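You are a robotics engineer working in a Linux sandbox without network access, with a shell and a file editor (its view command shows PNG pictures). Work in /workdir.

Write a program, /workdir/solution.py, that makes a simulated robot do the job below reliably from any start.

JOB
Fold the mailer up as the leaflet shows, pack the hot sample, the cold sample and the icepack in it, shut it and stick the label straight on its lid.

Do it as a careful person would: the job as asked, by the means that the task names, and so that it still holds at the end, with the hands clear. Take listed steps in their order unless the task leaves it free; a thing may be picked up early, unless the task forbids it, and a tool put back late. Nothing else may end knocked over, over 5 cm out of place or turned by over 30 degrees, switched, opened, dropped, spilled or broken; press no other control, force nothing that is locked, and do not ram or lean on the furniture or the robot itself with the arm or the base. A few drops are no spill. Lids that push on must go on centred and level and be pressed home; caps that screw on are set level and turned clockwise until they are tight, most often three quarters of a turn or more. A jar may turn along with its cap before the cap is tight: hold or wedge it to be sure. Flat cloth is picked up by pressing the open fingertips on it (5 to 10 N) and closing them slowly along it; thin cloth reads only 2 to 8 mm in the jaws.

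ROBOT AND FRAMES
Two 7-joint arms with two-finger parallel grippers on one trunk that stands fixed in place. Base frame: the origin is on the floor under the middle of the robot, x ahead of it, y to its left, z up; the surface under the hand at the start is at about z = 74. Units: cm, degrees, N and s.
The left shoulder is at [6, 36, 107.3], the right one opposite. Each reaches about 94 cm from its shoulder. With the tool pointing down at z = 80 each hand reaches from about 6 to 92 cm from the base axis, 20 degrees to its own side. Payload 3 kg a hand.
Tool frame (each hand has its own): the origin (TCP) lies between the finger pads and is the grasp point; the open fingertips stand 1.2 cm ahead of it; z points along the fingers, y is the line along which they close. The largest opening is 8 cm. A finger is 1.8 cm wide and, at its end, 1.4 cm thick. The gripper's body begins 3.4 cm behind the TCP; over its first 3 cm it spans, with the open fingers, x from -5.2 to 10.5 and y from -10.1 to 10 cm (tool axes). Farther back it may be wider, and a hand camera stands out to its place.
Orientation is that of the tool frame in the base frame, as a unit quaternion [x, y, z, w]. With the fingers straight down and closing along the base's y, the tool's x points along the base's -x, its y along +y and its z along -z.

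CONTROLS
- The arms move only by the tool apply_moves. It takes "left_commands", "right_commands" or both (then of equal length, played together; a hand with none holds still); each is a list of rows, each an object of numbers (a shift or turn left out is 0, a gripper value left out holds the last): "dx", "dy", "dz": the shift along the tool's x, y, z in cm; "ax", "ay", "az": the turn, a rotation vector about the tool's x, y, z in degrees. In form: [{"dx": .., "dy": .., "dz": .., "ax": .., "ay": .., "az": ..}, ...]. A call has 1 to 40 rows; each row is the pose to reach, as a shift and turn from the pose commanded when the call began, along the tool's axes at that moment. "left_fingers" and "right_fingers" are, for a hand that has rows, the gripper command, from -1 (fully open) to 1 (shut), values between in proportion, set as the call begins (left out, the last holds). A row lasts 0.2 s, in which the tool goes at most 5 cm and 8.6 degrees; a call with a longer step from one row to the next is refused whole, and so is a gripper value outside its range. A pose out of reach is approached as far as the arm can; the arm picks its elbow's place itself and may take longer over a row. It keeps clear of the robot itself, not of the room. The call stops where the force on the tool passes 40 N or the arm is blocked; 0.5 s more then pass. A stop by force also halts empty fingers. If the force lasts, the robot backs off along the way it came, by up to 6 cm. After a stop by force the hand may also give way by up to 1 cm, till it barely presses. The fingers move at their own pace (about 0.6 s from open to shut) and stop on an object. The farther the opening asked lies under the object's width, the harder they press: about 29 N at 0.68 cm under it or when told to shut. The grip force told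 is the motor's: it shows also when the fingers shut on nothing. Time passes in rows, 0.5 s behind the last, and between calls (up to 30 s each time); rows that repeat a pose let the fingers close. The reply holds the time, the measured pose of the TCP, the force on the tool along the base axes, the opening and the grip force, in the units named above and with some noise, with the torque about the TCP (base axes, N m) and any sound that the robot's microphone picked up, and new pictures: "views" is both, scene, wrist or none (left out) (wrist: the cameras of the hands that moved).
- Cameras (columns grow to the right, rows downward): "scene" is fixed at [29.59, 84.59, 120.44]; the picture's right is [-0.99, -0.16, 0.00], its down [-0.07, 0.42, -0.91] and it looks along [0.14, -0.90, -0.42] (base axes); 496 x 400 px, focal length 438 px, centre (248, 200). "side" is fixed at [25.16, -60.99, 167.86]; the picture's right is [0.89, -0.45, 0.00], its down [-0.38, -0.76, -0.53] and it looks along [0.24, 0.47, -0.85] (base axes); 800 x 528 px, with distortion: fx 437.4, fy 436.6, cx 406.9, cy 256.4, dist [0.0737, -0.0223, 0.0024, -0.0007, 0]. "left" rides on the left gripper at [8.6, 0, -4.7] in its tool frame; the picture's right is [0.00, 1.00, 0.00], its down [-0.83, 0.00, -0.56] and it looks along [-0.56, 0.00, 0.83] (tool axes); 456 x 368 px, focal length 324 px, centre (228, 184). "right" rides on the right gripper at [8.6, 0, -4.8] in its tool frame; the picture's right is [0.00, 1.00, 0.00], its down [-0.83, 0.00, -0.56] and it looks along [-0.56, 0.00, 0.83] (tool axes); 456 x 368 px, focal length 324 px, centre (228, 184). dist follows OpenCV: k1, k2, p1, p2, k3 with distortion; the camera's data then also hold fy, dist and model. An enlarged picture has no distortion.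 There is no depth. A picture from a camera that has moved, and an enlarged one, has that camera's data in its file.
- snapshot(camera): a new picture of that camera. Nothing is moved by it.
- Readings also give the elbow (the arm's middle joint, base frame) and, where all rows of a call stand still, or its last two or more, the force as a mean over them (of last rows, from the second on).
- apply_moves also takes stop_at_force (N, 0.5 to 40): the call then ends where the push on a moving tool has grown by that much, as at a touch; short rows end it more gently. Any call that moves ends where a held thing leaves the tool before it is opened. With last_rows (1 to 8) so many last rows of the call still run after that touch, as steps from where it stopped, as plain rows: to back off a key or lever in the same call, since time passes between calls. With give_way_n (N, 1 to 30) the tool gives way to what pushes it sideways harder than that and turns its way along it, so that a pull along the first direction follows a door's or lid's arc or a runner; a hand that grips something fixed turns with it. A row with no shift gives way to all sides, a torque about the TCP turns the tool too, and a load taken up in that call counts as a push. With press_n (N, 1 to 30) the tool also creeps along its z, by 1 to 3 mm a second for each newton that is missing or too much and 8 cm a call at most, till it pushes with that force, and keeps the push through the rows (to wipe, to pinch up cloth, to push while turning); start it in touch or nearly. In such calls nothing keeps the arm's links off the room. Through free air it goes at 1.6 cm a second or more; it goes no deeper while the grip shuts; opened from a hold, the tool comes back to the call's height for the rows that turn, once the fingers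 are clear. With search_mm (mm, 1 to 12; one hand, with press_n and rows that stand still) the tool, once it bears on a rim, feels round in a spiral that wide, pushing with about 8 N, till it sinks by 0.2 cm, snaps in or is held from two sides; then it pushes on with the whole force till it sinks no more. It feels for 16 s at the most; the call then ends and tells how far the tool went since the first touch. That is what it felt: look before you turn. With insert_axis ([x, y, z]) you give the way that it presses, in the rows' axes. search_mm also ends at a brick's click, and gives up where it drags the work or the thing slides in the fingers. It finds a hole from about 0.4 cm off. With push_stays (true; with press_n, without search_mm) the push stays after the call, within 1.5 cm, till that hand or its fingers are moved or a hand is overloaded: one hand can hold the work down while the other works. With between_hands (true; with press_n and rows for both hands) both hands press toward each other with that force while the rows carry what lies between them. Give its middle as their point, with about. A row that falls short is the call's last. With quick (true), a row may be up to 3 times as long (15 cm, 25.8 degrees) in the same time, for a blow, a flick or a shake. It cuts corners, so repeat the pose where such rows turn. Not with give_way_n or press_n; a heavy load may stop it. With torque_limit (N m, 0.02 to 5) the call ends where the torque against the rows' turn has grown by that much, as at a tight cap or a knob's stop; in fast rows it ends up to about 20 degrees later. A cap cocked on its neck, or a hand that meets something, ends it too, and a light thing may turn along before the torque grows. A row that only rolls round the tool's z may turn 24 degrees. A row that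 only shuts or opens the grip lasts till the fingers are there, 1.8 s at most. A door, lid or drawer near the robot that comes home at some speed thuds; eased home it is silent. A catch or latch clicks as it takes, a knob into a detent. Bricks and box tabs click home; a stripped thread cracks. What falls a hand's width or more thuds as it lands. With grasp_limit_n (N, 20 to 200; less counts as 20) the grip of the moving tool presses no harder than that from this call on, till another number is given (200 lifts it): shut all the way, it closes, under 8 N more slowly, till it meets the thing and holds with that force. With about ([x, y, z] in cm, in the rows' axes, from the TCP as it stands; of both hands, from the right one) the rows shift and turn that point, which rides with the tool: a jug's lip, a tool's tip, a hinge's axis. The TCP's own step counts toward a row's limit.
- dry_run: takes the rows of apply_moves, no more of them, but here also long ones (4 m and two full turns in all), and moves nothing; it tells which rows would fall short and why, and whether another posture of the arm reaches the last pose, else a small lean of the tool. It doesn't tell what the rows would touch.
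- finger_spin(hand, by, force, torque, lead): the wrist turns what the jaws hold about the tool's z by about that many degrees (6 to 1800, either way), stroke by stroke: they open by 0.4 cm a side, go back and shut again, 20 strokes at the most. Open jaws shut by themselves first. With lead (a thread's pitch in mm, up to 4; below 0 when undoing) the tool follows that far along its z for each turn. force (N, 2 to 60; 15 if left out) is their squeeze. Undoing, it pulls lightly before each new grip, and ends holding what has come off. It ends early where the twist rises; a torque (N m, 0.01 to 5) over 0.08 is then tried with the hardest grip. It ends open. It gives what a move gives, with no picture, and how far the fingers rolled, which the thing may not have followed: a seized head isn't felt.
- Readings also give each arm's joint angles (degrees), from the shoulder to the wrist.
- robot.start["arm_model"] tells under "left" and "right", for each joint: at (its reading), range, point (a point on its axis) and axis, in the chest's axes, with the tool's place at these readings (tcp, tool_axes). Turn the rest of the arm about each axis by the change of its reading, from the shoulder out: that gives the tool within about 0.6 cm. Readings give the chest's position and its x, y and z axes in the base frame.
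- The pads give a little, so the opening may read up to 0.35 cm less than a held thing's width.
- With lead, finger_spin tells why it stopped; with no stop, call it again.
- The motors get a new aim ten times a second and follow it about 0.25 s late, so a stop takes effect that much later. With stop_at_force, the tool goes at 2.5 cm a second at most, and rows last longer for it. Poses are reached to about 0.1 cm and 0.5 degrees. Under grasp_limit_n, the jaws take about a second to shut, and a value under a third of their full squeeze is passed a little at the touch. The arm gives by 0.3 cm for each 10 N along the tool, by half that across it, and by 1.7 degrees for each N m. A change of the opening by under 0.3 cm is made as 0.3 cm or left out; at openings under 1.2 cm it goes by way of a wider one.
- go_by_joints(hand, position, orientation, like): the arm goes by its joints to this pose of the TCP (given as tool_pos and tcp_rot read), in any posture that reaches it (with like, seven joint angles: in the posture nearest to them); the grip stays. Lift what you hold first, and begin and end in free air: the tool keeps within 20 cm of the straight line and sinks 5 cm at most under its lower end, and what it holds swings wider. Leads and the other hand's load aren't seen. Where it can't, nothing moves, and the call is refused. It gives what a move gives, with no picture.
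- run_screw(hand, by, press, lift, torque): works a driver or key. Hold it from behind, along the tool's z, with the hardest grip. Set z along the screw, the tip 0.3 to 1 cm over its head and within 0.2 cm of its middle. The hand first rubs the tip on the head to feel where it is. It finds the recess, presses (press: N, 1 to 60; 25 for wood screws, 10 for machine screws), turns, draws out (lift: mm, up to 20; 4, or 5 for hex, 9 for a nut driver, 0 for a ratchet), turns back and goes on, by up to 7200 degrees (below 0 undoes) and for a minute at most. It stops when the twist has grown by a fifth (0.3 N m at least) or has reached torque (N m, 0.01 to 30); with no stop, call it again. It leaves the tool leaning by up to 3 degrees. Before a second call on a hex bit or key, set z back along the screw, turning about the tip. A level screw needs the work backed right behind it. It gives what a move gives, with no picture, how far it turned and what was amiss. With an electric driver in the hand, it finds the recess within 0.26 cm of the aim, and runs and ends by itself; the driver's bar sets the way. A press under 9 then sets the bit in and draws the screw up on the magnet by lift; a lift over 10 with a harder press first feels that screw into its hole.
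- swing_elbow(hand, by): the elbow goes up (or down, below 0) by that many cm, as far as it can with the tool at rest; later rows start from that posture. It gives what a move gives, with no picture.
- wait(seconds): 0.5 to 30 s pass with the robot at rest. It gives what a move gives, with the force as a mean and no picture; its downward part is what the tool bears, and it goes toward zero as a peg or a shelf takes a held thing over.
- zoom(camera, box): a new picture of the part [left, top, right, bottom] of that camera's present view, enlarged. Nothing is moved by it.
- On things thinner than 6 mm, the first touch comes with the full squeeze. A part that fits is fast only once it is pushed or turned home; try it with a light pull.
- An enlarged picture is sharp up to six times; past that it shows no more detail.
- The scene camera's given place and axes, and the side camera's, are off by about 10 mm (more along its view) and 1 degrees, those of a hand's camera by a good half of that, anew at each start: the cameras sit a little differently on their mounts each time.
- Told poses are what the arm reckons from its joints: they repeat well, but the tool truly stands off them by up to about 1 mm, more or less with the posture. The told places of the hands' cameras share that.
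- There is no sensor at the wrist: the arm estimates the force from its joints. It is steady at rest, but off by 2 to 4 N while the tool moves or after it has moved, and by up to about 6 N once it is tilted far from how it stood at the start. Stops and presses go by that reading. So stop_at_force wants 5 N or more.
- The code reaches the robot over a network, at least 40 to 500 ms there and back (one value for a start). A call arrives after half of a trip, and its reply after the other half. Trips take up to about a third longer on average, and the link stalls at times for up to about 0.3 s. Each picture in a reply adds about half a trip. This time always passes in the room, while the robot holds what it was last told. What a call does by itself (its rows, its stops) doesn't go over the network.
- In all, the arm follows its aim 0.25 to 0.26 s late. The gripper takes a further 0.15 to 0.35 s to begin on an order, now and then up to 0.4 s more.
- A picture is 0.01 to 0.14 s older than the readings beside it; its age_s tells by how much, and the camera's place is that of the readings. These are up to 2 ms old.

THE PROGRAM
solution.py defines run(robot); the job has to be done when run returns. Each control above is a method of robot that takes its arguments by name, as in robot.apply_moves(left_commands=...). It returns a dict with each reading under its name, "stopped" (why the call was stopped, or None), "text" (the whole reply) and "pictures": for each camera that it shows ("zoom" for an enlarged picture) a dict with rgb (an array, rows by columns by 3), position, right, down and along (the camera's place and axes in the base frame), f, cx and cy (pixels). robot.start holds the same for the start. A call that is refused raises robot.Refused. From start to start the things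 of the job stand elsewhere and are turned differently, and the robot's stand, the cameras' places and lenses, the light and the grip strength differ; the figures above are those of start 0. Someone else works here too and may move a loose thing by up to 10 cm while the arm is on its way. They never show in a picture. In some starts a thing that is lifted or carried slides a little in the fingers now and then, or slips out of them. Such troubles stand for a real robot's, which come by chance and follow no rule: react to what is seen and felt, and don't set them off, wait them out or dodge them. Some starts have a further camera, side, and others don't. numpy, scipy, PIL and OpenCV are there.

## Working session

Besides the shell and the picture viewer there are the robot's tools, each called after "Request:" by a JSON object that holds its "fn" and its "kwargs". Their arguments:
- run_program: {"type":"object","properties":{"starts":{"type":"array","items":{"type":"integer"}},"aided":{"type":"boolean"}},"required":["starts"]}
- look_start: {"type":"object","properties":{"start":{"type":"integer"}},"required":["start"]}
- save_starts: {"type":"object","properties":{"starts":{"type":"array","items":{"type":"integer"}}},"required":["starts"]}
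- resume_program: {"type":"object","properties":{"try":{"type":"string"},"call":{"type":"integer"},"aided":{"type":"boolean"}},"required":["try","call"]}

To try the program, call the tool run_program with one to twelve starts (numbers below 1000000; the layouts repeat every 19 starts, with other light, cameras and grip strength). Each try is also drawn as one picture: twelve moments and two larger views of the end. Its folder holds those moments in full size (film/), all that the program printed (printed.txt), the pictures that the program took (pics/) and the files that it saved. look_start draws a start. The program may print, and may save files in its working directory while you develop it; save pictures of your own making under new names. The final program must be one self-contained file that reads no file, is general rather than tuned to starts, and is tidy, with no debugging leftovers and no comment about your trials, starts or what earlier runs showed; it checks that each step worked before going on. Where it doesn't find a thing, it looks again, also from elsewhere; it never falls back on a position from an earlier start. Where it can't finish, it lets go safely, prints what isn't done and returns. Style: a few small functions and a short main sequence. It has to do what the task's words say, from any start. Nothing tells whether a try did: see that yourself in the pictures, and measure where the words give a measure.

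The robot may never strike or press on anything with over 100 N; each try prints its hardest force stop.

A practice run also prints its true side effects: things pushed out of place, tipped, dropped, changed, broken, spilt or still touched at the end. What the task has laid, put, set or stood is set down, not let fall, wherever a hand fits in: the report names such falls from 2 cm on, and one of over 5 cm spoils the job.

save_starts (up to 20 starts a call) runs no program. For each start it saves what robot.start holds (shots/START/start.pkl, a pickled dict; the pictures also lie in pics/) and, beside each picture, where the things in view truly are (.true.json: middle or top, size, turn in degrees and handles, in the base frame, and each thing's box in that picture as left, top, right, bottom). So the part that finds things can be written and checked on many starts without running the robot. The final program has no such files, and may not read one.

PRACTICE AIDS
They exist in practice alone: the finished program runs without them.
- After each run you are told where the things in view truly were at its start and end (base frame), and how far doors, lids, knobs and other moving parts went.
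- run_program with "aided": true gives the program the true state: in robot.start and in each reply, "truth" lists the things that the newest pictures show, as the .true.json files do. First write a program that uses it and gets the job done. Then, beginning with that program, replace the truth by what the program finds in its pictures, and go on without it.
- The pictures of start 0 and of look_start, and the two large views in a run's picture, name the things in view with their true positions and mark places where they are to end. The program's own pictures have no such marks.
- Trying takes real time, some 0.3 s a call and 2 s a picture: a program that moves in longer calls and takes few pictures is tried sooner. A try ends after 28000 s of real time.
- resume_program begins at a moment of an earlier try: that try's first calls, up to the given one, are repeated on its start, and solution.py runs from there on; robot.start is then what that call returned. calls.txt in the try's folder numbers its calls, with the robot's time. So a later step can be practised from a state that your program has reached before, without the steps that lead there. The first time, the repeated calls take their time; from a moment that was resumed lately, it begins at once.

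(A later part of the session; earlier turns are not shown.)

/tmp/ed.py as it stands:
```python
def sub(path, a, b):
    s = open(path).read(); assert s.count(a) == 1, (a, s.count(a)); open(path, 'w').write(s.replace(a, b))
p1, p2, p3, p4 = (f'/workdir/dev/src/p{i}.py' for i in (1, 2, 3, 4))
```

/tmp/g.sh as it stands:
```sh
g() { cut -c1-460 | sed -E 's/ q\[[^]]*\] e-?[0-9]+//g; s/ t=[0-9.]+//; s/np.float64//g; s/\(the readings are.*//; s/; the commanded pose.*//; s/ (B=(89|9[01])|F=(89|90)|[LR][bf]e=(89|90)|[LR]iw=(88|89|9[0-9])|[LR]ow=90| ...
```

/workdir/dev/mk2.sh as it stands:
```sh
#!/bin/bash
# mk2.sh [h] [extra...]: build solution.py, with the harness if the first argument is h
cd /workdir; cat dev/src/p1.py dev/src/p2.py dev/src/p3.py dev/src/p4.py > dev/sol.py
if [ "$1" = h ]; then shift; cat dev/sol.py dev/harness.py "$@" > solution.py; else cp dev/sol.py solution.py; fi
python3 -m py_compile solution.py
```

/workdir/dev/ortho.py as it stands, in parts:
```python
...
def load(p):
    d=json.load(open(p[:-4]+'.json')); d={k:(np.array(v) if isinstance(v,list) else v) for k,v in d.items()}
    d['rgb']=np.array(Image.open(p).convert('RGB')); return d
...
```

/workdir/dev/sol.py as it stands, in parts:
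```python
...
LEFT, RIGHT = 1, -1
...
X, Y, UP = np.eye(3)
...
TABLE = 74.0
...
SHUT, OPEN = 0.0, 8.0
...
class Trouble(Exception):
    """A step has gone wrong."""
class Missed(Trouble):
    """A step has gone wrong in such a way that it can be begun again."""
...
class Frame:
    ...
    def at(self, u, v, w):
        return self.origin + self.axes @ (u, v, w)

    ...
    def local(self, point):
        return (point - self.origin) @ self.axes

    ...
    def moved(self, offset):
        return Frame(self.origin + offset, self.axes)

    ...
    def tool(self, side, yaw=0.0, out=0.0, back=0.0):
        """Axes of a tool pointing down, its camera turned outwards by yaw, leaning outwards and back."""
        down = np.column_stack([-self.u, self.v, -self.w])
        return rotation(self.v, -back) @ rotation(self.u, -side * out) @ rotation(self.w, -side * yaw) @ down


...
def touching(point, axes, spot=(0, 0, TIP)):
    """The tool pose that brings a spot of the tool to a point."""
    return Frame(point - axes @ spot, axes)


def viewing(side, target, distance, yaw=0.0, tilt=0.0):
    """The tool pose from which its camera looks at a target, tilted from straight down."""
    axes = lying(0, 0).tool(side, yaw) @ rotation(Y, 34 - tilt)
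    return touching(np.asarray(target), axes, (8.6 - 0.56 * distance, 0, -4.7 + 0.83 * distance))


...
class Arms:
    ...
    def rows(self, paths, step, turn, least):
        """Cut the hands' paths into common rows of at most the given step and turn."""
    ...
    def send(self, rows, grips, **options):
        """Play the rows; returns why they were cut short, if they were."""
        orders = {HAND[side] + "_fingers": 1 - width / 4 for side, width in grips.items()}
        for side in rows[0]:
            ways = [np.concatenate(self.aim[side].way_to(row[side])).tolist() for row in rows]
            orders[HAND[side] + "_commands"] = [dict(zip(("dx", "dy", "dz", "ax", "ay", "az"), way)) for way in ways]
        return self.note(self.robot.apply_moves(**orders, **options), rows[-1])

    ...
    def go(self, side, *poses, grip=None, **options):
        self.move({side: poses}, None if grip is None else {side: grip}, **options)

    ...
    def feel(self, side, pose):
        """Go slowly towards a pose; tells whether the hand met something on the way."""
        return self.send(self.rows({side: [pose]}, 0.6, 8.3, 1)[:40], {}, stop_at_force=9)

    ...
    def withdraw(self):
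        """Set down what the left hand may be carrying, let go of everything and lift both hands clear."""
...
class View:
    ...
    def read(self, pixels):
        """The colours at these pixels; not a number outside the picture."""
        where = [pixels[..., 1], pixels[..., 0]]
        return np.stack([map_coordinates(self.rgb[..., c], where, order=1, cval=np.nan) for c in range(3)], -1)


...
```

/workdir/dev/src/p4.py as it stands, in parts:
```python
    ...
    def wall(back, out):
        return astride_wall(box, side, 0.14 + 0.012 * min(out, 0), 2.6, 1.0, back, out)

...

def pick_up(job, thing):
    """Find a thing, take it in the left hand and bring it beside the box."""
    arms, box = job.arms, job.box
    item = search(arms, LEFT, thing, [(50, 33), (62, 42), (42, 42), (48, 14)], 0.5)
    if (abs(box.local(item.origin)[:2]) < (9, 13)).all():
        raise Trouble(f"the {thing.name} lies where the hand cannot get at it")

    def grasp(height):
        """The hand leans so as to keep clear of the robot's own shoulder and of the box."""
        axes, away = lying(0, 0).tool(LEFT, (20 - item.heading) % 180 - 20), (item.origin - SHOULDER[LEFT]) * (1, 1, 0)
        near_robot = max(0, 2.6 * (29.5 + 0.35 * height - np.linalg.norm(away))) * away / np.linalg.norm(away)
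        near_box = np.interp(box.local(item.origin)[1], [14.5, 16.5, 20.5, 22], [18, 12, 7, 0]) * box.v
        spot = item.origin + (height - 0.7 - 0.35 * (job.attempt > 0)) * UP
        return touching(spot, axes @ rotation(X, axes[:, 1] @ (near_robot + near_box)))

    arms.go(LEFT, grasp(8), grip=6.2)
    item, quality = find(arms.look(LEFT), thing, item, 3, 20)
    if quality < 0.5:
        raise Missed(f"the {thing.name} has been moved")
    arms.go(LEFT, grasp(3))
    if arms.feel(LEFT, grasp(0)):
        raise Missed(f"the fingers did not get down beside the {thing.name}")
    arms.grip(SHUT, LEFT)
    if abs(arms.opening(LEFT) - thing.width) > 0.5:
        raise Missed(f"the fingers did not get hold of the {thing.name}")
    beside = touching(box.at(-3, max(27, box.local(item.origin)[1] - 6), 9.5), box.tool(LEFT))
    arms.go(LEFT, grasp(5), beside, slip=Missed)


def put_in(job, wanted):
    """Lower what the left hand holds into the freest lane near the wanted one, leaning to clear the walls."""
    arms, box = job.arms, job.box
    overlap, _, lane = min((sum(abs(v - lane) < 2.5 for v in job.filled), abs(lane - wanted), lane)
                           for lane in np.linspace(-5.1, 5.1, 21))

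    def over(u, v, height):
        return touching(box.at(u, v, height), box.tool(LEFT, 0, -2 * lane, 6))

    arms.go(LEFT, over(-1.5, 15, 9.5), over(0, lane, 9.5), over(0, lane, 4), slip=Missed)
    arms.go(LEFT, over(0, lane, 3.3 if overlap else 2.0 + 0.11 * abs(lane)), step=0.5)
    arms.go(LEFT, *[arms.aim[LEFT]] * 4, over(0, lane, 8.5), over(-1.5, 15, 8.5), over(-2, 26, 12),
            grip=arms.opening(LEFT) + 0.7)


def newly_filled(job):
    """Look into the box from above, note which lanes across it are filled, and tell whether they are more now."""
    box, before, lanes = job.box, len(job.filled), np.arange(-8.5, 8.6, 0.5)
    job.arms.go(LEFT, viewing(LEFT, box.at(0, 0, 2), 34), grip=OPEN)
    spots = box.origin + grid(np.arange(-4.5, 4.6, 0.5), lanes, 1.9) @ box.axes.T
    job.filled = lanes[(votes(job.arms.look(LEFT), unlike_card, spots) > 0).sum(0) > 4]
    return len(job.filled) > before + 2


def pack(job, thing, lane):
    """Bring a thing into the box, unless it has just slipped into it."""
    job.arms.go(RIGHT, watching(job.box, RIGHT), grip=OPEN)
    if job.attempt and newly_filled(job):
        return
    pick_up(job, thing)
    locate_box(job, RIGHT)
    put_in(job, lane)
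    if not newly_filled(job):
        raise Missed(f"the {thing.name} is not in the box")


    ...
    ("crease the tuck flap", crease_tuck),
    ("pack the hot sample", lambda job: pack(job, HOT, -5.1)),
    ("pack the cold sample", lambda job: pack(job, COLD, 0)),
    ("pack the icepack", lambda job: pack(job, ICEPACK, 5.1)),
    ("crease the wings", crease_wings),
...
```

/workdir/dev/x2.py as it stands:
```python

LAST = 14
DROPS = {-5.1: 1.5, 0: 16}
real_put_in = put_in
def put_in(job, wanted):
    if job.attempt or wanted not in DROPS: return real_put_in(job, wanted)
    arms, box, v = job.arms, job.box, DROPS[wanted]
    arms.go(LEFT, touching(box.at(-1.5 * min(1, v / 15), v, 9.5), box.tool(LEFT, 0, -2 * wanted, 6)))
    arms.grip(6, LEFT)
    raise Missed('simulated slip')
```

```bash
cd /workdir; python3 - <<'EOF'
exec(open('/tmp/ed.py').read())
sub(p4, '''def pick_up(job, thing):''', '''def draw_away(arms, box, item):
    """With a fingertip on its top, draw a thing away from the box's left wall."""
    start = touching(item.origin + 0.8 * UP, box.tool(LEFT, 0, 22))
    end = start.moved((21.5 - box.local(item.origin)[1]) * box.v)
    arms.go(LEFT, start.moved(8 * UP), start, grip=SHUT)
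    arms.send(arms.rows({LEFT: [start] * 10 + [end]}, 0.6, 8.3, 1), {}, press_n=6)


def pick_up(job, thing):''')
sub(p4, '''    if (abs(box.local(item.origin)[:2]) < (9, 13)).all():
        raise Trouble(f"the {thing.name} lies where the hand cannot get at it")
''', '''    u, v, _ = box.local(item.origin)
    if abs(u) < 9 and v < 11:
        raise Trouble(f"the {thing.name} lies where the hand cannot get at it")
    if abs(u) < 9 and v < 19:
        draw_away(arms, box, item)
        raise Missed(f"the {thing.name} lies too close to the box")
''')
sub(p4, "np.interp(box.local(item.origin)[1], [14.5, 16.5, 20.5, 22], [18, 12, 7, 0]) * box.v", "8 * (v < 21.5) * box.v")
sub(p4, "max(27, box.local(item.origin)[1] - 6)", "max(27, v - 6)")
sub(p4, '''    job.arms.go(LEFT, viewing(LEFT, box.at(0, 0, 2), 34), grip=OPEN)
''', '''    above = viewing(LEFT, box.at(0, 0, 2), 34)
    job.arms.go(LEFT, above.moved(-10 * box.u), above, grip=OPEN)
''')
EOF
sed -i 's/^DROPS = .*/DROPS = {-5.1: 1.5, 0: 15, 5.1: 19}/' dev/x2.py; dev/mk2.sh h dev/x2.py
```

```text
(no output)
```

Request:
{"fn": "resume_program", "kwargs": {"try": "100_start11", "call": 133, "aided": true}}

```text
start 11: the program ran to its end; ended at 424 s after 106 calls; force stops 0; side effects: sample hot was dropped, not set down; hot sample was let fall 8 cm into its place; picture: runs/107_start11/film.png
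truly, at the start (base frame, cm): mailer middle [52.8, -8.0, 74.1], turned -93.0 degrees; hot sample middle [55.3, 41.4, 75.2], turned -106.0 degrees; mailer inside top [53.2, -8.0, 74.3], turned -93.0 degrees; cold sample middle [62.6, 39.7, 75.2], turned -103.0 degrees; icepack middle [69.9, 38.0, 75.2], turned -100.0 degrees; label middle [60.4, -36.9, 81.5], turned -110.0 degrees; mailer left inner wall middle [53.7, 12.4, 74.1], turned to 0.0 degrees (shut 90.0, open 0.0); mailer left wall top middle [53.6, 8.9, 74.1], turned to 0.0 degrees (shut 90.0, open 0.0); mailer back wall middle [61.9, -8.4, 74.1], turned to -0.0 degrees (shut 90.0, open 0.0); mailer left front ear middle [44.5, 5.0, 74.1], turned to -0.0 degrees (shut 90.0, open 0.0); mailer right back ear middle [61.2, -21.0, 74.1], turned to 0.0 degrees (shut 90.0, open 0.0); mailer left outer wall middle [53.4, 5.5, 74.1], turned to -0.0 degrees (shut 90.0, open 0.0); mailer lid middle [70.7, -8.8, 74.1], turned to -0.0 degrees (shut 90.0, open 0.0); mailer right lid wing middle [70.3, -20.4, 74.1], turned to 0.0 degrees (shut 90.0, open 0.0); mailer right outer wall middle [52.2, -21.5, 74.1], turned to -0.0 degrees (shut 90.0, open 0.0); sample tray middle [62.6, 39.7, 74.4], turned -103.0 degrees
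truly, at the end (base frame, cm): mailer middle [46.0, 0.3, 74.1], turned -90.0 degrees; hot sample middle [46.1, 1.9, 75.1], turned 1.0 degrees; mailer inside top [46.4, 0.3, 74.3], turned -90.0 degrees; cold sample middle [46.4, -2.8, 75.1], turned 0.0 degrees; icepack middle [70.1, 38.0, 75.2], turned -100.0 degrees; label middle [60.4, -36.9, 81.5], turned -110.0 degrees; sample tray middle [62.8, 39.7, 74.4], turned -103.0 degrees; mailer right lid wing middle [53.9, -11.3, 85.9], turned to 0.1 degrees (shut 90.0, open 0.0); mailer tuck flap middle [54.0, 0.3, 93.4], turned to 60.6 degrees (shut 90.0, open 0.0); mailer left lid wing middle [53.9, 11.8, 85.9], turned to 0.2 degrees (shut 90.0, open 0.0); mailer right wall top middle [46.0, -9.8, 80.5], turned to 88.1 degrees (shut 90.0, open 0.0); mailer right outer wall middle [46.0, -10.1, 77.3], turned to 89.6 degrees (shut 90.0, open 0.0); mailer lid middle [53.9, 0.3, 85.9], turned to -18.8 degrees (shut 90.0, open 0.0); mailer right inner wall middle [46.0, -9.4, 77.4], turned to 91.2 degrees (shut 90.0, open 0.0); mailer right back ear middle [49.3, -9.8, 77.2], turned to 89.5 degrees (shut 90.0, open 0.0); mailer left back ear middle [49.3, 10.3, 77.2], turned to 89.5 degrees (shut 90.0, open 0.0)
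truly, parts that move: mailer left inner wall turns from 90 (shut) to 0 (open) degrees: 0 at the start, 0 to 93.7 on the way, 93.7 at the end; mailer left wall top turns from 90 (shut) to 0 (open) degrees: 0 at the start, 0 to 85.6 on the way, 85.6 at the end; mailer back wall turns from 90 (shut) to 0 (open) degrees: -0 at the start, -0 to 89.2 on the way, 89.2 at the end; mailer left front ear turns from 90 (shut) to 0 (open) degrees: -0 at the start, -0 to 89.5 on the way, 89.5 at the end; mailer right back ear turns from 90 (shut) to 0 (open) degrees: 0 at the start, 0 to 89.5 on the way, 89.5 at the end; mailer left outer wall turns from 90 (shut) to 0 (open) degrees: -0 at the start, -0 to 89.6 on the way, 89.6 at the end; mailer lid turns from 90 (shut) to 0 (open) degrees: -0 at the start, -18.8 to -0 on the way, -18.8 at the end; mailer right lid wing turns from 90 (shut) to 0 (open) degrees: 0 at the start, 0 to 0.1 on the way, 0.1 at the end
missed pack the hot sample simulated slip
missed pack the cold sample simulated slip
missed pack the cold sample the cold sample lies too close to the box
missed pack the icepack the fingers did not get down beside the icepack
missed pack the icepack the fingers did not get down beside the icepack
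missed pack the icepack the fingers did not get down beside the icepack
missed pack the icepack the fingers did not get down beside the icepack
FAILED pack the icepack Missed('the fingers did not get down beside the icepack')
```

```bash
cd /workdir; . /tmp/g.sh; sed -n '/MISSED pack the cold/,/STEP 10/p' runs/107_start11/log.txt | g | sed -E 's/ R F[^o]*o[^ ]*//; s/ lid=-1.//; s/ tuck=6.//' | grep -v "withdraw\|pack:9"; grep -E "STEP 1[1-3]|FAIL" runs/107_start11/log.txt | g
```

```text
MISSED pack the cold sample simulated slip
36 newly_filled:941 L* F[-2, 1, -4] o8.0/0 box[-0.1 -0.1  0.1] -0.5  
   filled False [-0.5, 0.0, 0.5, 1.0, 1.5, 2.0, 2.5, 3.0]
38 search:564 L* F[2, 0, 0] o8.0/0 box[-0.1 -0.1  0.1] -0.5  
   find cold sample [44.83 15.49  5.  ] 0.81 err[0.13 0.09 5.  ]
40 draw_away:885 L* F[0, 0, -1] o0.0/29 box[-0.1 -0.1  0.1] -0.5  
41 draw_away:886 L* F[-1, -6, 14] o0.0/28 box[-0.1 -0.1  0.1] -0.5  
MISSED pack the cold sample the cold sample lies too close to the box
45 newly_filled:941 L* F[0, -2, -2] o8.0/0 box[-0.1 -0.1  0.1] -0.5  
   filled False [-0.5, 0.0, 0.5, 1.0, 1.5, 2.0, 2.5, 3.0]
47 search:564 L* F[0, -2, -4] o8.0/0 box[-0.1 -0.1  0.1] -0.5  
   find cold sample [44.89 22.49  3.  ] 0.83 err[0.09 0.19 3.  ]
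49 pick_up:908 L* F[-1, 1, -2] o6.2/0 box[-0.1 -0.1  0.1] -0.5  
   find cold sample [44.52 22.17  1.  ] 0.79 err[-0.28 -0.13  1.  ]
51 pick_up:912 L* F[-1, 1, 1] o6.2/0 box[-0.1 -0.1  0.1] -0.5  
52 feel:225 L* F[0, 0, -1] o6.2/0 box[-0.1 -0.1  0.1] -0.5  
53 pick_up:915 L* F[-1, -1, 1] o3.9/38 box[-0.1 -0.1  0.1] -0.5  
54 pick_up:919 L* F[-1, 1, -3] o3.9/39 box[-0.1 -0.1  0.1] -0.5  
   fit [46.14  0.39  0.44] 0.77 err[0.14 0.09 0.44]
56 put_in:931 L* F[-1, 1, -2] o3.9/38 box[-0.1 -0.1  0.1] -0.4  
57 put_in:932 L* F[-1, 2, 4] o3.9/38 box[-0.1 -0.1  0.1] -0.4  
58 put_in:933 L* F[1, -1, -2] o4.6/0 box[-0.1 -0.1  0.1] -0.4  
59 newly_filled:941 L* F[0, 0, 0] o8.0/0 box[-0.1 -0.1  0.1] -0.4  
   filled True [-5.0, -4.5, -4.0, -3.5, -3.0, -2.5, -2.0, -1.5, -0.5, 0.0, 0.5, 1.0, 1.5, 2.0, 2.5, 3.0, 3.5]
STEP 9 pack the cold sample call=60 box[-0.1 -0.1  0.1] -0.4 hot[-0.   1.5  1.1]/1/0 col[ 0.2 -3.2  1.1]/-0/0 ((33.5), (46.1), (0.4))
64 search:564 L* F[-1, -1, -2] o8.0/0 box[-0.1 -0.1  0.1] -0.4  
   find icepack [69.67 38.1  80.  ] 0.7 err[-0.23  0.1   0.  ]
66 pick_up:908 L* F[0, -1, -2] o6.2/0 box[-0.1 -0.1  0.1] -0.4  
   find icepack [69.86 38.1  81.  ] 0.94 err[-0.04  0.1   1.  ]
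68 pick_up:912 L* F[1, -1, -3] o6.2/0 box[-0.1 -0.1  0.1] -0.4  
69 feel:225 L* F[0, -1, 0] o6.2/0 box[-0.1 -0.1  0.1] -0.4  !!["stopped in row 5 (left hand): the force on the tool changed by as much as was asked
MISSED pack the icepack the fingers did not get down beside the icepack
73 newly_filled:941 L* F[-1, 0, -3] o8.0/0 box[-0.1 -0.1  0.1] -0.4  
   filled False [-5.0, -4.5, -4.0, -3.5, -3.0, -2.5, -2.0, -1.5, -0.5, 0.0, 0.5, 1.0, 1.5, 2.0, 2.5, 3.0, 3.5]
75 search:564 L* F[0, 0, -2] o8.0/0 box[-0.1 -0.1  0.1] -0.4  
   find icepack [69.67 38.21 80.  ] 0.71 err[-0.23  0.21  0.  ]
77 pick_up:908 L* F[-1, 0, -2] o6.2/0 box[-0.1 -0.1  0.1] -0.4  
   find icepack [69.91 38.16 81.  ] 0.94 err[0.01 0.16 1.  ]
79 pick_up:912 L* F[-1, 1, -1] o6.2/0 box[-0.1 -0.1  0.1] -0.4  
80 feel:225 L* F[0, 1, 0] o6.16/0 box[-0.1 -0.1  0.1] -0.4  !!["stopped in row 5 (left hand): the force on the tool changed by as much as was asked
MISSED pack the icepack the fingers did not get down beside the icepack
84 newly_filled:941 L* F[-2, -1, -1] o8.0/0 box[-0.1 -0.1  0.1] -0.4  
   filled False [-5.0, -4.5, -4.0, -3.5, -3.0, -2.0, -1.5, -0.5, 0.0, 0.5, 1.0, 1.5, 2.0, 2.5, 3.0, 3.5]
86 search:564 L* F[-1, -1, -1] o8.0/0 box[-0.1 -0.1  0.1] -0.4  
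   find icepack [69.78 38.21 80.  ] 0.69 err[-0.22  0.21  0.  ]
88 pick_up:908 L* F[-1, -1, -1] o6.16/0 box[-0.1 -0.1  0.1] -0.4  
   find icepack [69.91 38.1  81.  ] 0.94 err[-0.09  0.1   1.  ]
90 pick_up:912 L* F[-2, 1, -3] o6.16/0 box[-0.1 -0.1  0.1] -0.4  
91 feel:225 L* F[0, -1, 0] o6.16/0 box[-0.1 -0.1  0.1] -0.4  !!["stopped in row 5 (left hand): the force on the tool changed by as much as was asked
MISSED pack the icepack the fingers did not get down beside the icepack
95 newly_filled:941 L* F[0, -1, -3] o8.0/0 box[-0.1 -0.1  0.1] -0.4  
   filled False [-5.0, -4.5, -4.0, -3.5, -3.0, -2.5, -2.0, -1.5, -0.5, 0.0, 0.5, 1.0, 1.5, 2.0, 2.5, 3.0, 3.5]
97 search:564 L* F[1, 0, -3] o8.0/0 box[-0.1 -0.1  0.1] -0.4  
   find icepack [69.73 38.14 81.  ] 0.7 err[-0.37  0.14  1.  ]
99 pick_up:908 L* F[-2, 0, -2] o6.2/0 box[-0.1 -0.1  0.1] -0.4  
   find icepack [70.04 38.14 81.  ] 0.94 err[-0.06  0.14  1.  ]
101 pick_up:912 L* F[1, 1, -2] o6.2/0 box[-0.1 -0.1  0.1] -0.4  
102 feel:225 L* F[-2, 0, 1] o6.16/0 box[-0.1 -0.1  0.1] -0.4  !!["stopped in row 6 (left hand): the force on the tool changed by as much as was asked
MISSED pack the icepack the fingers did not get down beside the icepack
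FAILED pack the icepack Missed('the fingers did not get down beside the icepack') 
STEP 10 pack the icepack call=102 box[-0.1 -0.1  0.1] -0.4 hot[-0.   1.5  1.1]/1/0 col[ 0.2 -3.2  1.1]/-0/0 ((33.5), (46.1), (0.4))
FAILED pack the icepack Missed('the fingers did not get down beside the icepack') 
```

```bash
cd /workdir; python3 - <<'EOF'
import json,glob
f=glob.glob('shots/11/pics/*scene.true.json')+glob.glob('shots/11/*scene.true.json')
d=json.load(open(f[0]))
for t in (d if isinstance(d,list) else d.get('things',d)):
    if any(k in t['name'] for k in('tray','ice','sample')): print({k:v for k,v in t.items() if k!='box'})
EOF
for s in 1 3 4 5 8 11 13 14 15 17 18; do echo -n "$s: "; grep "pack:899" runs/100_start$s/log.txt | sed -E 's/.*L\* (F[^o]*)o.*R F.*/\1/' | tr '\n' ' '; echo; done; ls runs/107_start11/pics | grep left.png | tail -4
```

```text
{'name': 'hot sample', 'centre': [55.3, 41.4, 75.2], 'size': [8.2, 4.0, 1.7], 'yaw': -106.0, 'tilt': 0, 'foot_top_z': [74.4, 76.1]}
{'name': 'cold sample', 'centre': [62.6, 39.7, 75.2], 'size': [8.2, 4.0, 1.7], 'yaw': -103.0, 'tilt': 0, 'foot_top_z': [74.4, 76.1]}
{'name': 'icepack', 'centre': [69.9, 38.0, 75.2], 'size': [8.2, 4.4, 1.7], 'yaw': -100.0, 'tilt': 0, 'foot_top_z': [74.4, 76.1]}
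{'name': 'sample tray', 'centre': [62.6, 39.7, 74.4], 'size': [15.0, 24.0, 0.9], 'yaw': -103.0, 'tilt': 0, 'foot_top_z': [74.0, 74.9]}
1: F[0, 0, 0]  F[0, 0, 0]  F[0, 0, 5]  
3: F[1, 2, 2]  F[0, 0, 2]  F[1, 0, 2]  
4: F[-2, 2, 1]  F[-1, 1, 0]  F[-2, 2, 1]  F[-2, 3, 1]  
5: F[1, 0, 1]  F[0, 1, 1]  F[-1, 0, 5]  
8: F[-1, -2, 0]  F[-1, 0, -2]  F[-1, 0, 3]  
11: F[1, 2, -2]  
13: F[-1, 0, 2]  F[0, 1, 1]  F[-2, 0, 4]  
14: F[-2, 1, 0]  F[-1, 0, 0]  F[0, 0, 1]  
15: F[-1, 0, 2]  F[-3, 2, 17]  F[0, 1, 0]  F[-1, 4, 3]  
17: F[0, -1, 2]  F[1, 0, 4]  F[0, 1, 4]  
18: F[-1, 1, 0]  F[0, 0, 0]  F[-1, 0, 4]  
261_left.png
268_left.png
270_left.png
273_left.png
```

```bash
cd /workdir; python3 - <<'EOF'
exec(open('/tmp/ed.py').read())
sub(p4, "        spot = item.origin + (height - 0.7 - 0.35 * (job.attempt > 0)) * UP\n", "        spot = np.array([item.x, item.y, TABLE + height + (0.9 if job.attempt else 1.25)])\n")
sub(p4, '''    if arms.feel(LEFT, grasp(0)):
        raise Missed(f"the fingers did not get down beside the {thing.name}")
''', '''    if arms.feel(LEFT, grasp(0.4)):
        raise Missed(f"the fingers did not get down beside the {thing.name}")
    arms.go(LEFT, grasp(0), step=0.2)
''')
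sub(p4, "touching(item.origin + 0.8 * UP, box.tool(LEFT, 0, 22))", "touching(np.array([item.x, item.y, TABLE + 2.8]), box.tool(LEFT, 0, 22))")
EOF
sed -i 's/^DROPS = .*/DROPS = {-5.1: 2.5, 0: 9, 5.1: 19.3}/' dev/x2.py; dev/mk2.sh h dev/x2.py
```

```text
(no output)
```

Request:
{"fn": "resume_program", "kwargs": {"try": "100_start11", "call": 133, "aided": true}}

```text
start 11: the program ran to its end; ended at 459 s after 128 calls; force stops 0; side effects: sample hot was dropped, not set down; sample cold was dropped, not set down; hot sample was let fall 7 cm into its place; cold sample was let fall 7 cm into its place; picture: runs/108_start11/film.png
truly, at the start (base frame, cm): mailer middle [52.8, -8.0, 74.1], turned -93.0 degrees; hot sample middle [55.3, 41.4, 75.2], turned -106.0 degrees; mailer inside top [53.2, -8.0, 74.3], turned -93.0 degrees; cold sample middle [62.6, 39.7, 75.2], turned -103.0 degrees; icepack middle [69.9, 38.0, 75.2], turned -100.0 degrees; label middle [60.4, -36.9, 81.5], turned -110.0 degrees; mailer left inner wall middle [53.7, 12.4, 74.1], turned to 0.0 degrees (shut 90.0, open 0.0); mailer left wall top middle [53.6, 8.9, 74.1], turned to 0.0 degrees (shut 90.0, open 0.0); mailer back wall middle [61.9, -8.4, 74.1], turned to -0.0 degrees (shut 90.0, open 0.0); mailer left front ear middle [44.5, 5.0, 74.1], turned to -0.0 degrees (shut 90.0, open 0.0); mailer right back ear middle [61.2, -21.0, 74.1], turned to 0.0 degrees (shut 90.0, open 0.0); mailer left outer wall middle [53.4, 5.5, 74.1], turned to -0.0 degrees (shut 90.0, open 0.0); mailer lid middle [70.7, -8.8, 74.1], turned to -0.0 degrees (shut 90.0, open 0.0); mailer right lid wing middle [70.3, -20.4, 74.1], turned to 0.0 degrees (shut 90.0, open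 0.0); mailer right outer wall middle [52.2, -21.5, 74.1], turned to -0.0 degrees (shut 90.0, open 0.0); sample tray middle [62.6, 39.7, 74.4], turned -103.0 degrees
truly, at the end (base frame, cm): mailer middle [45.7, 0.3, 74.1], turned -90.0 degrees; icepack middle [45.9, -1.6, 75.1], turned 1.0 degrees; label middle [60.4, -36.9, 81.5], turned -110.0 degrees; mailer left wall top middle [45.6, 10.4, 80.5], turned to 85.9 degrees (shut 90.0, open 0.0); mailer right wall top middle [45.7, -9.7, 80.5], turned to 88.0 degrees (shut 90.0, open 0.0); mailer left lid wing middle [45.4, 9.0, 79.1], turned to 102.4 degrees (shut 90.0, open 0.0); mailer left outer wall middle [45.6, 10.7, 77.3], turned to 89.6 degrees (shut 90.0, open 0.0); mailer left inner wall middle [45.6, 10.0, 77.4], turned to 93.5 degrees (shut 90.0, open 0.0); label feeder middle [63.6, -38.0, 77.7], turned -110.0 degrees; mailer right lid wing middle [45.4, -8.3, 79.1], turned to 103.3 degrees (shut 90.0, open 0.0); mailer right outer wall middle [45.7, -10.0, 77.3], turned to 89.6 degrees (shut 90.0, open 0.0); mailer lid middle [45.8, 0.3, 81.3], turned to 80.5 degrees (shut 90.0, open 0.0); mailer tuck flap middle [40.1, 0.3, 79.4], turned to 97.6 degrees (shut 90.0, open 0.0); mailer front wall middle [39.7, 0.3, 77.3], turned to 89.3 degrees (shut 90.0, open 0.0); mailer back wall middle [51.5, 0.4, 77.3], turned to 90.8 degrees (shut 90.0, open 0.0); sample tray middle [62.6, 39.7, 74.4], turned -103.0 degrees
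truly, parts that move: mailer left inner wall turns from 90 (shut) to 0 (open) degrees: 0 at the start, 0 to 93.7 on the way, 93.5 at the end; mailer left wall top turns from 90 (shut) to 0 (open) degrees: 0 at the start, 0 to 85.9 on the way, 85.9 at the end; mailer back wall turns from 90 (shut) to 0 (open) degrees: -0 at the start, -0 to 90.8 on the way, 90.8 at the end; mailer left front ear turns from 90 (shut) to 0 (open) degrees: -0 at the start, -0 to 89.5 on the way, 89.5 at the end; mailer right back ear turns from 90 (shut) to 0 (open) degrees: 0 at the start, 0 to 89.5 on the way, 89.5 at the end; mailer left outer wall turns from 90 (shut) to 0 (open) degrees: -0 at the start, -0 to 89.6 on the way, 89.6 at the end; mailer lid turns from 90 (shut) to 0 (open) degrees: -0 at the start, -21.1 to 81.3 on the way, 80.5 at the end; mailer right lid wing turns from 90 (shut) to 0 (open) degrees: 0 at the start, -0.1 to 172 on the way, 103.3 at the end
missed pack the hot sample simulated slip
missed pack the cold sample simulated slip
missed pack the icepack simulated slip
```

```bash
cd /workdir; . /tmp/g.sh; sed -n '/STEP 8/,/STEP 10/p' runs/108_start11/log.txt | g | sed -E 's/ R F[^o]*o[^ ]*//; s/ lid=-1.//; s/ tuck=6.//' | grep -v "withdraw\|pack:9\|pick_up\|search"; grep -E "STEP 1[1-3]|FAIL" runs/108_start11/log.txt | g
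```

```text
STEP 8 pack the hot sample call=19 box[-0.1 -0.1  0.1] -0.5 hot[-0.1  2.5  1.1]/0/0 ((33.5), (46.1), (0.4))
   find cold sample [  62.5    39.79 -106.  ] 0.81 err[-0.1   0.09 -3.  ]
   find cold sample [  62.55   40.05 -104.  ] 0.83 err[-0.05  0.35 -1.  ]
28 feel:225 L* F[2, -1, 0] o6.2/0 box[-0.1 -0.1  0.1] -0.5  
   fit [46.13  0.48  0.45] 0.76 err[0.13 0.18 0.45]
33 put_in:1327 L* F[0, 1, -2] o3.86/36 box[-0.1 -0.2  0.1] -0.4  
34 put_in:1328 L* F[-1, 0, 0] o5.97/0 box[-0.1 -0.2  0.1] -0.4  
MISSED pack the cold sample simulated slip
38 newly_filled:942 L* F[1, 0, 0] o8.0/0 box[-0.1 -0.2  0.1] -0.4  
   filled True [0.5, 1.0, 1.5, 2.0, 2.5, 3.0, 3.5, 4.0, 4.5, 5.0, 5.5, 6.0, 6.5, 7.0, 7.5, 8.0]
STEP 9 pack the cold sample call=39 box[-0.1 -0.2  0.1] -0.4 hot[-0.1  2.2  1.1]/1/0 col[-0.5  6.3  1.9]/1/154 ((33.5), (46.1), (0.5))
   find icepack [69.6  38.21 80.  ] 0.71 err[-0.3   0.21  0.  ]
   find icepack [69.78 38.1  81.  ] 0.94 err[-0.12  0.1   1.  ]
48 feel:225 L* F[1, 0, 1] o6.16/0 box[-0.1 -0.2  0.1] -0.4  
   fit [46.12  0.4   0.43] 0.85 err[0.12 0.1  0.43]
53 put_in:1327 L* F[0, 1, -3] o4.33/38 box[-0.1 -0.1  0.1] -0.4  
54 put_in:1328 L* F[0, 0, -2] o6.01/0 box[-0.1 -0.1  0.1] -0.4  
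MISSED pack the icepack simulated slip
58 newly_filled:942 L* F[-2, 1, -3] o8.0/0 box[-0.1 -0.1  0.1] -0.4  
   filled False [0.5, 1.0, 1.5, 2.0, 2.5, 3.0, 3.5, 4.0, 4.5, 5.0, 5.5, 6.0, 6.5, 7.0, 7.5, 8.0]
   find icepack [ 44.6   20.64 179.  ] 0.91 err[0.   0.24 0.  ]
   find icepack [ 44.29  20.33 180.  ] 0.93 err[-0.31 -0.07  1.  ]
65 feel:225 L* F[-1, 0, 0] o6.2/0 box[-0.1 -0.1  0.1] -0.4  
   fit [46.14  0.38  0.46] 0.79 err[0.14 0.08 0.46]
70 put_in:932 L* F[-1, 0, -4] o4.37/38 box[-0.1 -0.1  0.1] -0.5  
71 put_in:933 L* F[0, 0, 1] o4.37/38 box[-0.1 -0.1  0.1] -0.5  
72 put_in:934 L* F[0, -2, -2] o5.07/0 box[-0.1 -0.1  0.1] -0.5  
73 newly_filled:942 L* F[-1, -1, -2] o8.0/0 box[-0.1 -0.1  0.1] -0.5  
   filled True [-4.0, -3.5, -3.0, -2.5, -2.0, -1.5, -1.0, -0.5, 0.0, 0.5, 1.0, 1.5, 2.0, 2.5, 3.0, 3.5, 4.0, 4.5, 5.0, 5.5, 6.0, 6.5, 7.0, 7.5, 8.0, 8.5]
STEP 10 pack the icepack call=74 box[-0.1 -0.1  0.1] -0.5 hot[-0.2  2.6  1.1]/-0/0 col[-0.6  6.5  2. ]/-0/152 ice[ 0.3 -2.   1.1]/-0/0 ((33.5), (46.1), (0.4))
STEP 11 crease the wings call=104 box[-0.1  0.2  0.2] -0.4 Lwing=172 lid=-20 Rwing=172 tuck=60 hot[-0.5  2.9  1.2]/1/0 col[-0.9  7.   1.2]/3/180 ice[ 0.4 -1.7  1.2]/1/0 ((33.5), (46.1), (0.2))
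STEP 12 bend the lid forward call=109 box[-0.1  0.2  0.1] -0.4 Lwing=102 Rwing=104 hot[-0.8  2.8  1.1]/1/0 col[-1.2  6.9  1.1]/2/180 ice[ 0.1 -1.7  1.1]/-0/0 ((33.5), (46.1), (0.2))
STEP 13 shut the lid call=126 box[ 0.1 -0.   0.1] -0.4 Lwing=102 lid=80 Rwing=103 tuck=98 hot[-0.6  2.7  1.1]/1/0 col[-1.   6.8  1.1]/2/180 ice[ 0.3 -1.9  1.1]/1/0 ((33.5), (45.6), (0.3))
```

```bash
cd /workdir; . /tmp/g.sh; sed -n '/STEP 12/,/STEP 13/p' runs/108_start11/log.txt | g | tail -9 | cut -c1-150; for s in 1 3 4 5 13 14 15 17 18; do grep "tuck_in:1020" runs/100_start$s/log.txt | g | sed -E 's/ o[^ ]*//g' | cut -c1-60; done
python3 - <<'EOF'
exec(open('/tmp/ed.py').read())
s = open(p4).read()
a, b = s.index("def draw_away"), s.index("def pick_up")
open(p4, 'w').write(s[:a] + '''def draw_away(arms, box, u, v, goal):
    """With a fingertip on its top, draw a thing inside or outside the box away from the left wall."""
    start = touching(box.at(u, v, 4.2), box.tool(LEFT, 0, 20 * np.sign(goal - v), 6))
    arms.go(LEFT, start.moved(20 * UP - 4 * box.u), start.moved(6 * UP), start, grip=SHUT)
    arms.send(arms.rows({LEFT: [start] * 14 + [start.moved((goal - v) * box.v)]}, 0.5, 8.3, 1), {}, press_n=6)
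    arms.withdraw()


''' + s[b:])
sub(p4, "draw_away(arms, box, item)", "draw_away(arms, box, u, v, 21)")
sub(p4, '''    if job.attempt and newly_filled(job):
        return
''', '''    if job.attempt and newly_filled(job):
        if max(job.filled) > 7.7:
            draw_away(job.arms, job.box, 0, 6.7, 4.7)
            newly_filled(job)
        return
''')
sub(p4, "np.linspace(-5.1, 5.1, 21)", "np.linspace(-4.8, 4.8, 49)")
sub(p4, "HOT, -5.1", "HOT, -4.8"); sub(p4, "COLD, 0)", "COLD, 0.2)"); sub(p4, "ICEPACK, 5.1", "ICEPACK, 4.8")
EOF
sed -i 's/^DROPS = .*/DROPS = {0.2: 8.5, 4.8: 11}/' dev/x2.py; dev/mk2.sh h dev/x2.py
```

```text
118 tuck_in:1071 L* F[-1, 0, 6] o4.41/16 R* F[-4, 2, 3] o4.41/15 Lwing=102 Rwing=103 tuck=115 box[0.  0.1 0.1] -0.4  
119 tuck_in:1072 L* F[-1, -1, 2] o5.54/0 R* F[-3, 1, 2] o5.54/0 Lwing=102 Rwing=103 tuck=103 box[-0.1  0.2  0.1] -0.4  
120 tuck_in:1073 L* F[-3, 0, 0] o7.02/0 R* F[-3, 1, 2] o7.02/0 Lwing=102 Rwing=103 tuck=103 box[-0.4  0.1  0.1] -0.4  
121 tuck_in:1074 L* F[-5, 2, 28] o7.02/0 R* F[-5, 0, 28] o7.06/0 Lwing=104 lid=81 Rwing=103 tuck=97 box[-0.4  0.1  0.1] -0.4  
122 tuck_in:1075 L* F[0, 0, -2] o7.02/0 R* F[-1, 0, 1] o7.02/0 Lwing=102 lid=80 Rwing=103 box[-0.4  0.1  0.1] -0.4  
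123 regroup:230 L F[-1, 1, -2] o7.02/0 R* F[0, -1, 0] o7.02/0 Lwing=102 lid=80 tuck=98 box[-0.4  0.1  0.1] -0.4  
124 regroup:230 L* F[-1, 1, -2] o7.02/0 R F[0, -1, -1] o7.02/0 Lwing=102 lid=80 Rwing=103 box[-0.4  0.1  0.1] -0.4  
   fit [45.59  0.32  0.44] 0.86 err[-0.11  0.02  0.44]
STEP 13 shut the lid call=126 box[ 0.1 -0.   0.1] -0.4 Lwing=102 lid=80 Rwing=103 tuck=98 hot[-0.6  2.7  1.1]/1/0 col[-1.   6.8  1.1]/2/180 ice[ 0.3 -
230 tuck_in:1020 L* F[0, 0, 7] R* F[0, -5, 3] Lwing=101 Rwin
231 tuck_in:1020 L* F[0, 1, 1] R* F[1, -1, 0] Lwing=102 lid=
249 tuck_in:1020 L* F[-5, -3, 4] R* F[4, -1, 2] Lwing=102 li
223 tuck_in:1020 L* F[1, 0, 3] R* F[-1, -1, 4] Lwing=101 lid
225 tuck_in:1020 L* F[-6, 5, 2] R* F[-2, -3, 1] Lwing=102 Rw
222 tuck_in:1020 L* F[3, -2, 4] R* F[0, -1, -3] Lwing=102 Rw
236 tuck_in:1020 L* F[1, 1, 3] R* F[-2, -1, 1] Lwing=100 lid
226 tuck_in:1020 L* F[3, 2, 4] R* F[0, 0, 2] Lwing=101 Rwing
223 tuck_in:1020 L* F[1, 3, 30] R* F[-1, -4, 26] lid=82 tuck
```

Request:
{"fn": "resume_program", "kwargs": {"try": "100_start11", "call": 133, "aided": true}}

```text
start 11: the program ran to its end; ended at 408 s after 96 calls; force stops 1, the hardest at 40 N; side effects: sample cold was dropped, not set down; cold sample was let fall 8 cm into its place; picture: runs/109_start11/film.png
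truly, at the start (base frame, cm): mailer middle [52.8, -8.0, 74.1], turned -93.0 degrees; hot sample middle [55.3, 41.4, 75.2], turned -106.0 degrees; mailer inside top [53.2, -8.0, 74.3], turned -93.0 degrees; cold sample middle [62.6, 39.7, 75.2], turned -103.0 degrees; icepack middle [69.9, 38.0, 75.2], turned -100.0 degrees; label middle [60.4, -36.9, 81.5], turned -110.0 degrees; mailer left inner wall middle [53.7, 12.4, 74.1], turned to 0.0 degrees (shut 90.0, open 0.0); mailer left wall top middle [53.6, 8.9, 74.1], turned to 0.0 degrees (shut 90.0, open 0.0); mailer back wall middle [61.9, -8.4, 74.1], turned to -0.0 degrees (shut 90.0, open 0.0); mailer left front ear middle [44.5, 5.0, 74.1], turned to -0.0 degrees (shut 90.0, open 0.0); mailer right back ear middle [61.2, -21.0, 74.1], turned to 0.0 degrees (shut 90.0, open 0.0); mailer left outer wall middle [53.4, 5.5, 74.1], turned to -0.0 degrees (shut 90.0, open 0.0); mailer lid middle [70.7, -8.8, 74.1], turned to -0.0 degrees (shut 90.0, open 0.0); mailer right lid wing middle [70.3, -20.4, 74.1], turned to 0.0 degrees (shut 90.0, open 0.0); mailer right outer wall middle [52.2, -21.5, 74.1], turned to -0.0 degrees (shut 90.0, open 0.0); sample tray middle [62.6, 39.7, 74.4], turned -103.0 degrees
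truly, at the end (base frame, cm): mailer middle [46.0, 0.2, 74.1], turned -90.0 degrees; hot sample middle [46.3, -4.4, 75.1], turned 1.0 degrees; mailer inside top [46.4, 0.2, 74.3], turned -90.0 degrees; cold sample middle [45.8, 3.7, 75.1], turned 4.0 degrees; icepack middle [45.1, 23.1, 76.2], turned -50.0 degrees; label middle [60.4, -36.9, 81.5], turned -110.0 degrees; mailer left lid wing middle [53.9, 11.8, 85.9], turned to 0.2 degrees (shut 90.0, open 0.0); mailer left wall top middle [46.0, 10.3, 80.5], turned to 85.6 degrees (shut 90.0, open 0.0); mailer left outer wall middle [46.0, 10.6, 77.3], turned to 89.6 degrees (shut 90.0, open 0.0); mailer left inner wall middle [46.0, 9.9, 77.4], turned to 93.7 degrees (shut 90.0, open 0.0); mailer left front ear middle [42.7, 10.2, 77.2], turned to 89.5 degrees (shut 90.0, open 0.0); mailer left back ear middle [49.3, 10.2, 77.2], turned to 89.5 degrees (shut 90.0, open 0.0); mailer lid middle [53.9, 0.2, 85.9], turned to -18.7 degrees (shut 90.0, open 0.0); mailer tuck flap middle [53.9, 0.2, 93.4], turned to 60.6 degrees (shut 90.0, open 0.0); mailer front wall middle [40.1, 0.2, 77.3], turned to 90.3 degrees (shut 90.0, open 0.0); mailer back wall middle [51.9, 0.2, 77.3], turned to 89.2 degrees (shut 90.0, open 0.0)
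truly, parts that move: mailer left inner wall turns from 90 (shut) to 0 (open) degrees: 0 at the start, 0 to 93.7 on the way, 93.7 at the end; mailer left wall top turns from 90 (shut) to 0 (open) degrees: 0 at the start, 0 to 85.6 on the way, 85.6 at the end; mailer back wall turns from 90 (shut) to 0 (open) degrees: -0 at the start, -0 to 89.2 on the way, 89.2 at the end; mailer left front ear turns from 90 (shut) to 0 (open) degrees: -0 at the start, -0 to 89.5 on the way, 89.5 at the end; mailer right back ear turns from 90 (shut) to 0 (open) degrees: 0 at the start, 0 to 89.5 on the way, 89.5 at the end; mailer left outer wall turns from 90 (shut) to 0 (open) degrees: -0 at the start, -0 to 89.6 on the way, 89.6 at the end; mailer lid turns from 90 (shut) to 0 (open) degrees: -0 at the start, -18.8 to -0 on the way, -18.7 at the end; mailer right lid wing turns from 90 (shut) to 0 (open) degrees: 0 at the start, 0 to 0.1 on the way, 0.1 at the end
missed pack the cold sample simulated slip
missed pack the icepack simulated slip
missed pack the icepack the icepack lies too close to the box
missed pack the icepack the icepack has been moved
missed pack the icepack the icepack has been moved
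FAILED pack the icepack Missed('the icepack has been moved')
```

```bash
cd /workdir; . /tmp/g.sh; sed -n '/STEP 8/,/STEP 10/p' runs/109_start11/log.txt | g | sed -E 's/ R F[^o]*o[^ ]*//; s/ lid=-1.//; s/ tuck=6.//' | grep -v "withdraw\|pack:9\|pick_up\|search"; grep -E "STEP 1[1-3]|FAIL" runs/109_start11/log.txt | g
```

```text
STEP 8 pack the hot sample call=17 box[-0.1 -0.1  0.1] -0.4 hot[ 0.1 -4.8  1.1]/1/0 ((33.5), (46.1), (0.4))
   find cold sample [  62.52   39.69 -106.  ] 0.79 err[-0.08 -0.01 -3.  ]
   find cold sample [  62.56   39.74 -103.  ] 0.86 err[-0.04  0.04 -0.  ]
26 feel:225 L* F[0, -1, 1] o6.2/0 box[-0.1 -0.1  0.1] -0.4  
   fit [46.13  0.34  0.41] 0.98 err[0.13 0.04 0.41]
31 put_in:1330 L* F[0, 1, -2] o3.9/38 box[-0.1 -0.   0.1] -0.4  
32 put_in:1331 L* F[0, 0, -2] o6.01/0 box[-0.1 -0.   0.1] -0.4  
MISSED pack the cold sample simulated slip
36 newly_filled:942 L* F[0, -1, -2] o8.0/0 box[-0.1 -0.   0.1] -0.4  
   filled True [-6.5, -6.0, -5.5, -5.0, -4.5, -4.0, -3.5, -3.0, 4.0, 4.5, 5.0, 5.5, 6.0, 6.5, 7.0, 7.5, 8.0]
38 draw_away:884 L* F[-2, 2, -1] o0.0/28 box[-0.1 -0.   0.1] -0.4  
39 draw_away:885 L* F[1, 6, 15] o0.0/27 box[-0.1 -0.   0.1] -0.4  
42 newly_filled:942 L* F[2, -2, -2] o8.0/0 box[-0.1 -0.   0.1] -0.4  
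   filled False [-6.5, -6.0, -5.5, -5.0, -4.5, -4.0, -3.5, -3.0, 1.5, 2.0, 2.5, 3.0, 3.5, 4.0, 4.5, 5.0]
STEP 9 pack the cold sample call=43 box[-0.1 -0.   0.1] -0.4 hot[ 0.1 -4.7  1.1]/1/0 col[-0.3  3.4  1.1]/4/180 ((33.5), (46.1), (0.3))
   find icepack [69.67 38.1  80.  ] 0.71 err[-0.23  0.1   0.  ]
   find icepack [69.86 38.16 81.  ] 0.94 err[-0.04  0.16  1.  ]
52 feel:225 L* F[1, 0, -1] o6.2/0 box[-0.1 -0.   0.1] -0.4  
   fit [46.12  0.39  0.55] 0.92 err[0.12 0.09 0.55]
57 put_in:1330 L* F[-1, 0, -3] o4.33/38 box[-0.1 -0.1  0.1] -0.5  
58 put_in:1331 L* F[-2, 1, -1] o6.04/0 box[-0.1 -0.2  0.1] -0.5  
MISSED pack the icepack simulated slip
62 newly_filled:942 L* F[-1, -1, -2] o8.0/0 box[-0.1 -0.2  0.1] -0.5  
   filled False [-6.5, -6.0, -5.5, -5.0, -4.5, -4.0, -3.5, -3.0, 1.5, 2.0, 2.5, 3.0, 3.5, 4.0, 4.5, 5.0]
   find icepack [ 45.22  15.26 143.  ] 0.54 err[ 0.12 -0.54 14.  ]
66 draw_away:884 L* F[-2, 1, -3] o0.16/0 box[-0.1 -0.2  0.1] -0.5  !!['stopped in row 11 (left hand): the force on the tool passed its limit at 40 N 
67 draw_away:884 L* F[-7, -1, 22] o0.0/0 R* F[-1, 1, 1] o8.0/0 box[-0.1 -0.2  0.1] -0.5  
68 draw_away:885 L* F[-3, -4, 15] o0.0/0 box[-0.1 -0.2  0.1] -0.5  
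MISSED pack the icepack the icepack lies too close to the box
74 newly_filled:942 L* F[0, -1, -2] o7.96/0 box[-0.1 -0.2  0.1] -0.5  
   filled False [-6.5, -6.0, -5.5, -5.0, -4.5, -4.0, -3.5, -3.0, 1.5, 2.0, 2.5, 3.0, 3.5, 4.0, 4.5, 5.0]
   find icepack [ 45.22  22.71 149.  ] 0.47 err[ 0.12 -0.39 19.  ]
   find icepack [ 45.19  22.46 134.  ] 0.59 err[ 0.09 -0.64  4.  ]
   find icepack [ 46.66  21.14 143.  ] 0.38 err[ 1.56 -1.96 13.  ]
MISSED pack the icepack the icepack has been moved
85 newly_filled:942 L* F[-1, 1, -1] o7.96/0 box[-0.1 -0.2  0.1] -0.5  
   filled False [-6.5, -6.0, -5.5, -5.0, -4.5, -4.0, -3.5, -3.0, 1.5, 2.0, 2.5, 3.0, 3.5, 4.0, 4.5, 5.0]
   find icepack [ 45.16  22.63 149.  ] 0.46 err[ 0.06 -0.47 19.  ]
   find icepack [ 45.12  22.31 134.  ] 0.57 err[ 0.02 -0.79  4.  ]
   find icepack [ 46.91  21.38 143.  ] 0.37 err[ 1.81 -1.72 13.  ]
MISSED pack the icepack the icepack has been moved
FAILED pack the icepack Missed('the icepack has been moved') 
STEP 10 pack the icepack call=92 box[-0.1 -0.2  0.1] -0.5 hot[ 0.1 -4.8  1.1]/0/0 col[-0.3  3.3  1.1]/3/180 ((33.5), (46.1), (0.4))
FAILED pack the icepack Missed('the icepack has been moved') 
```

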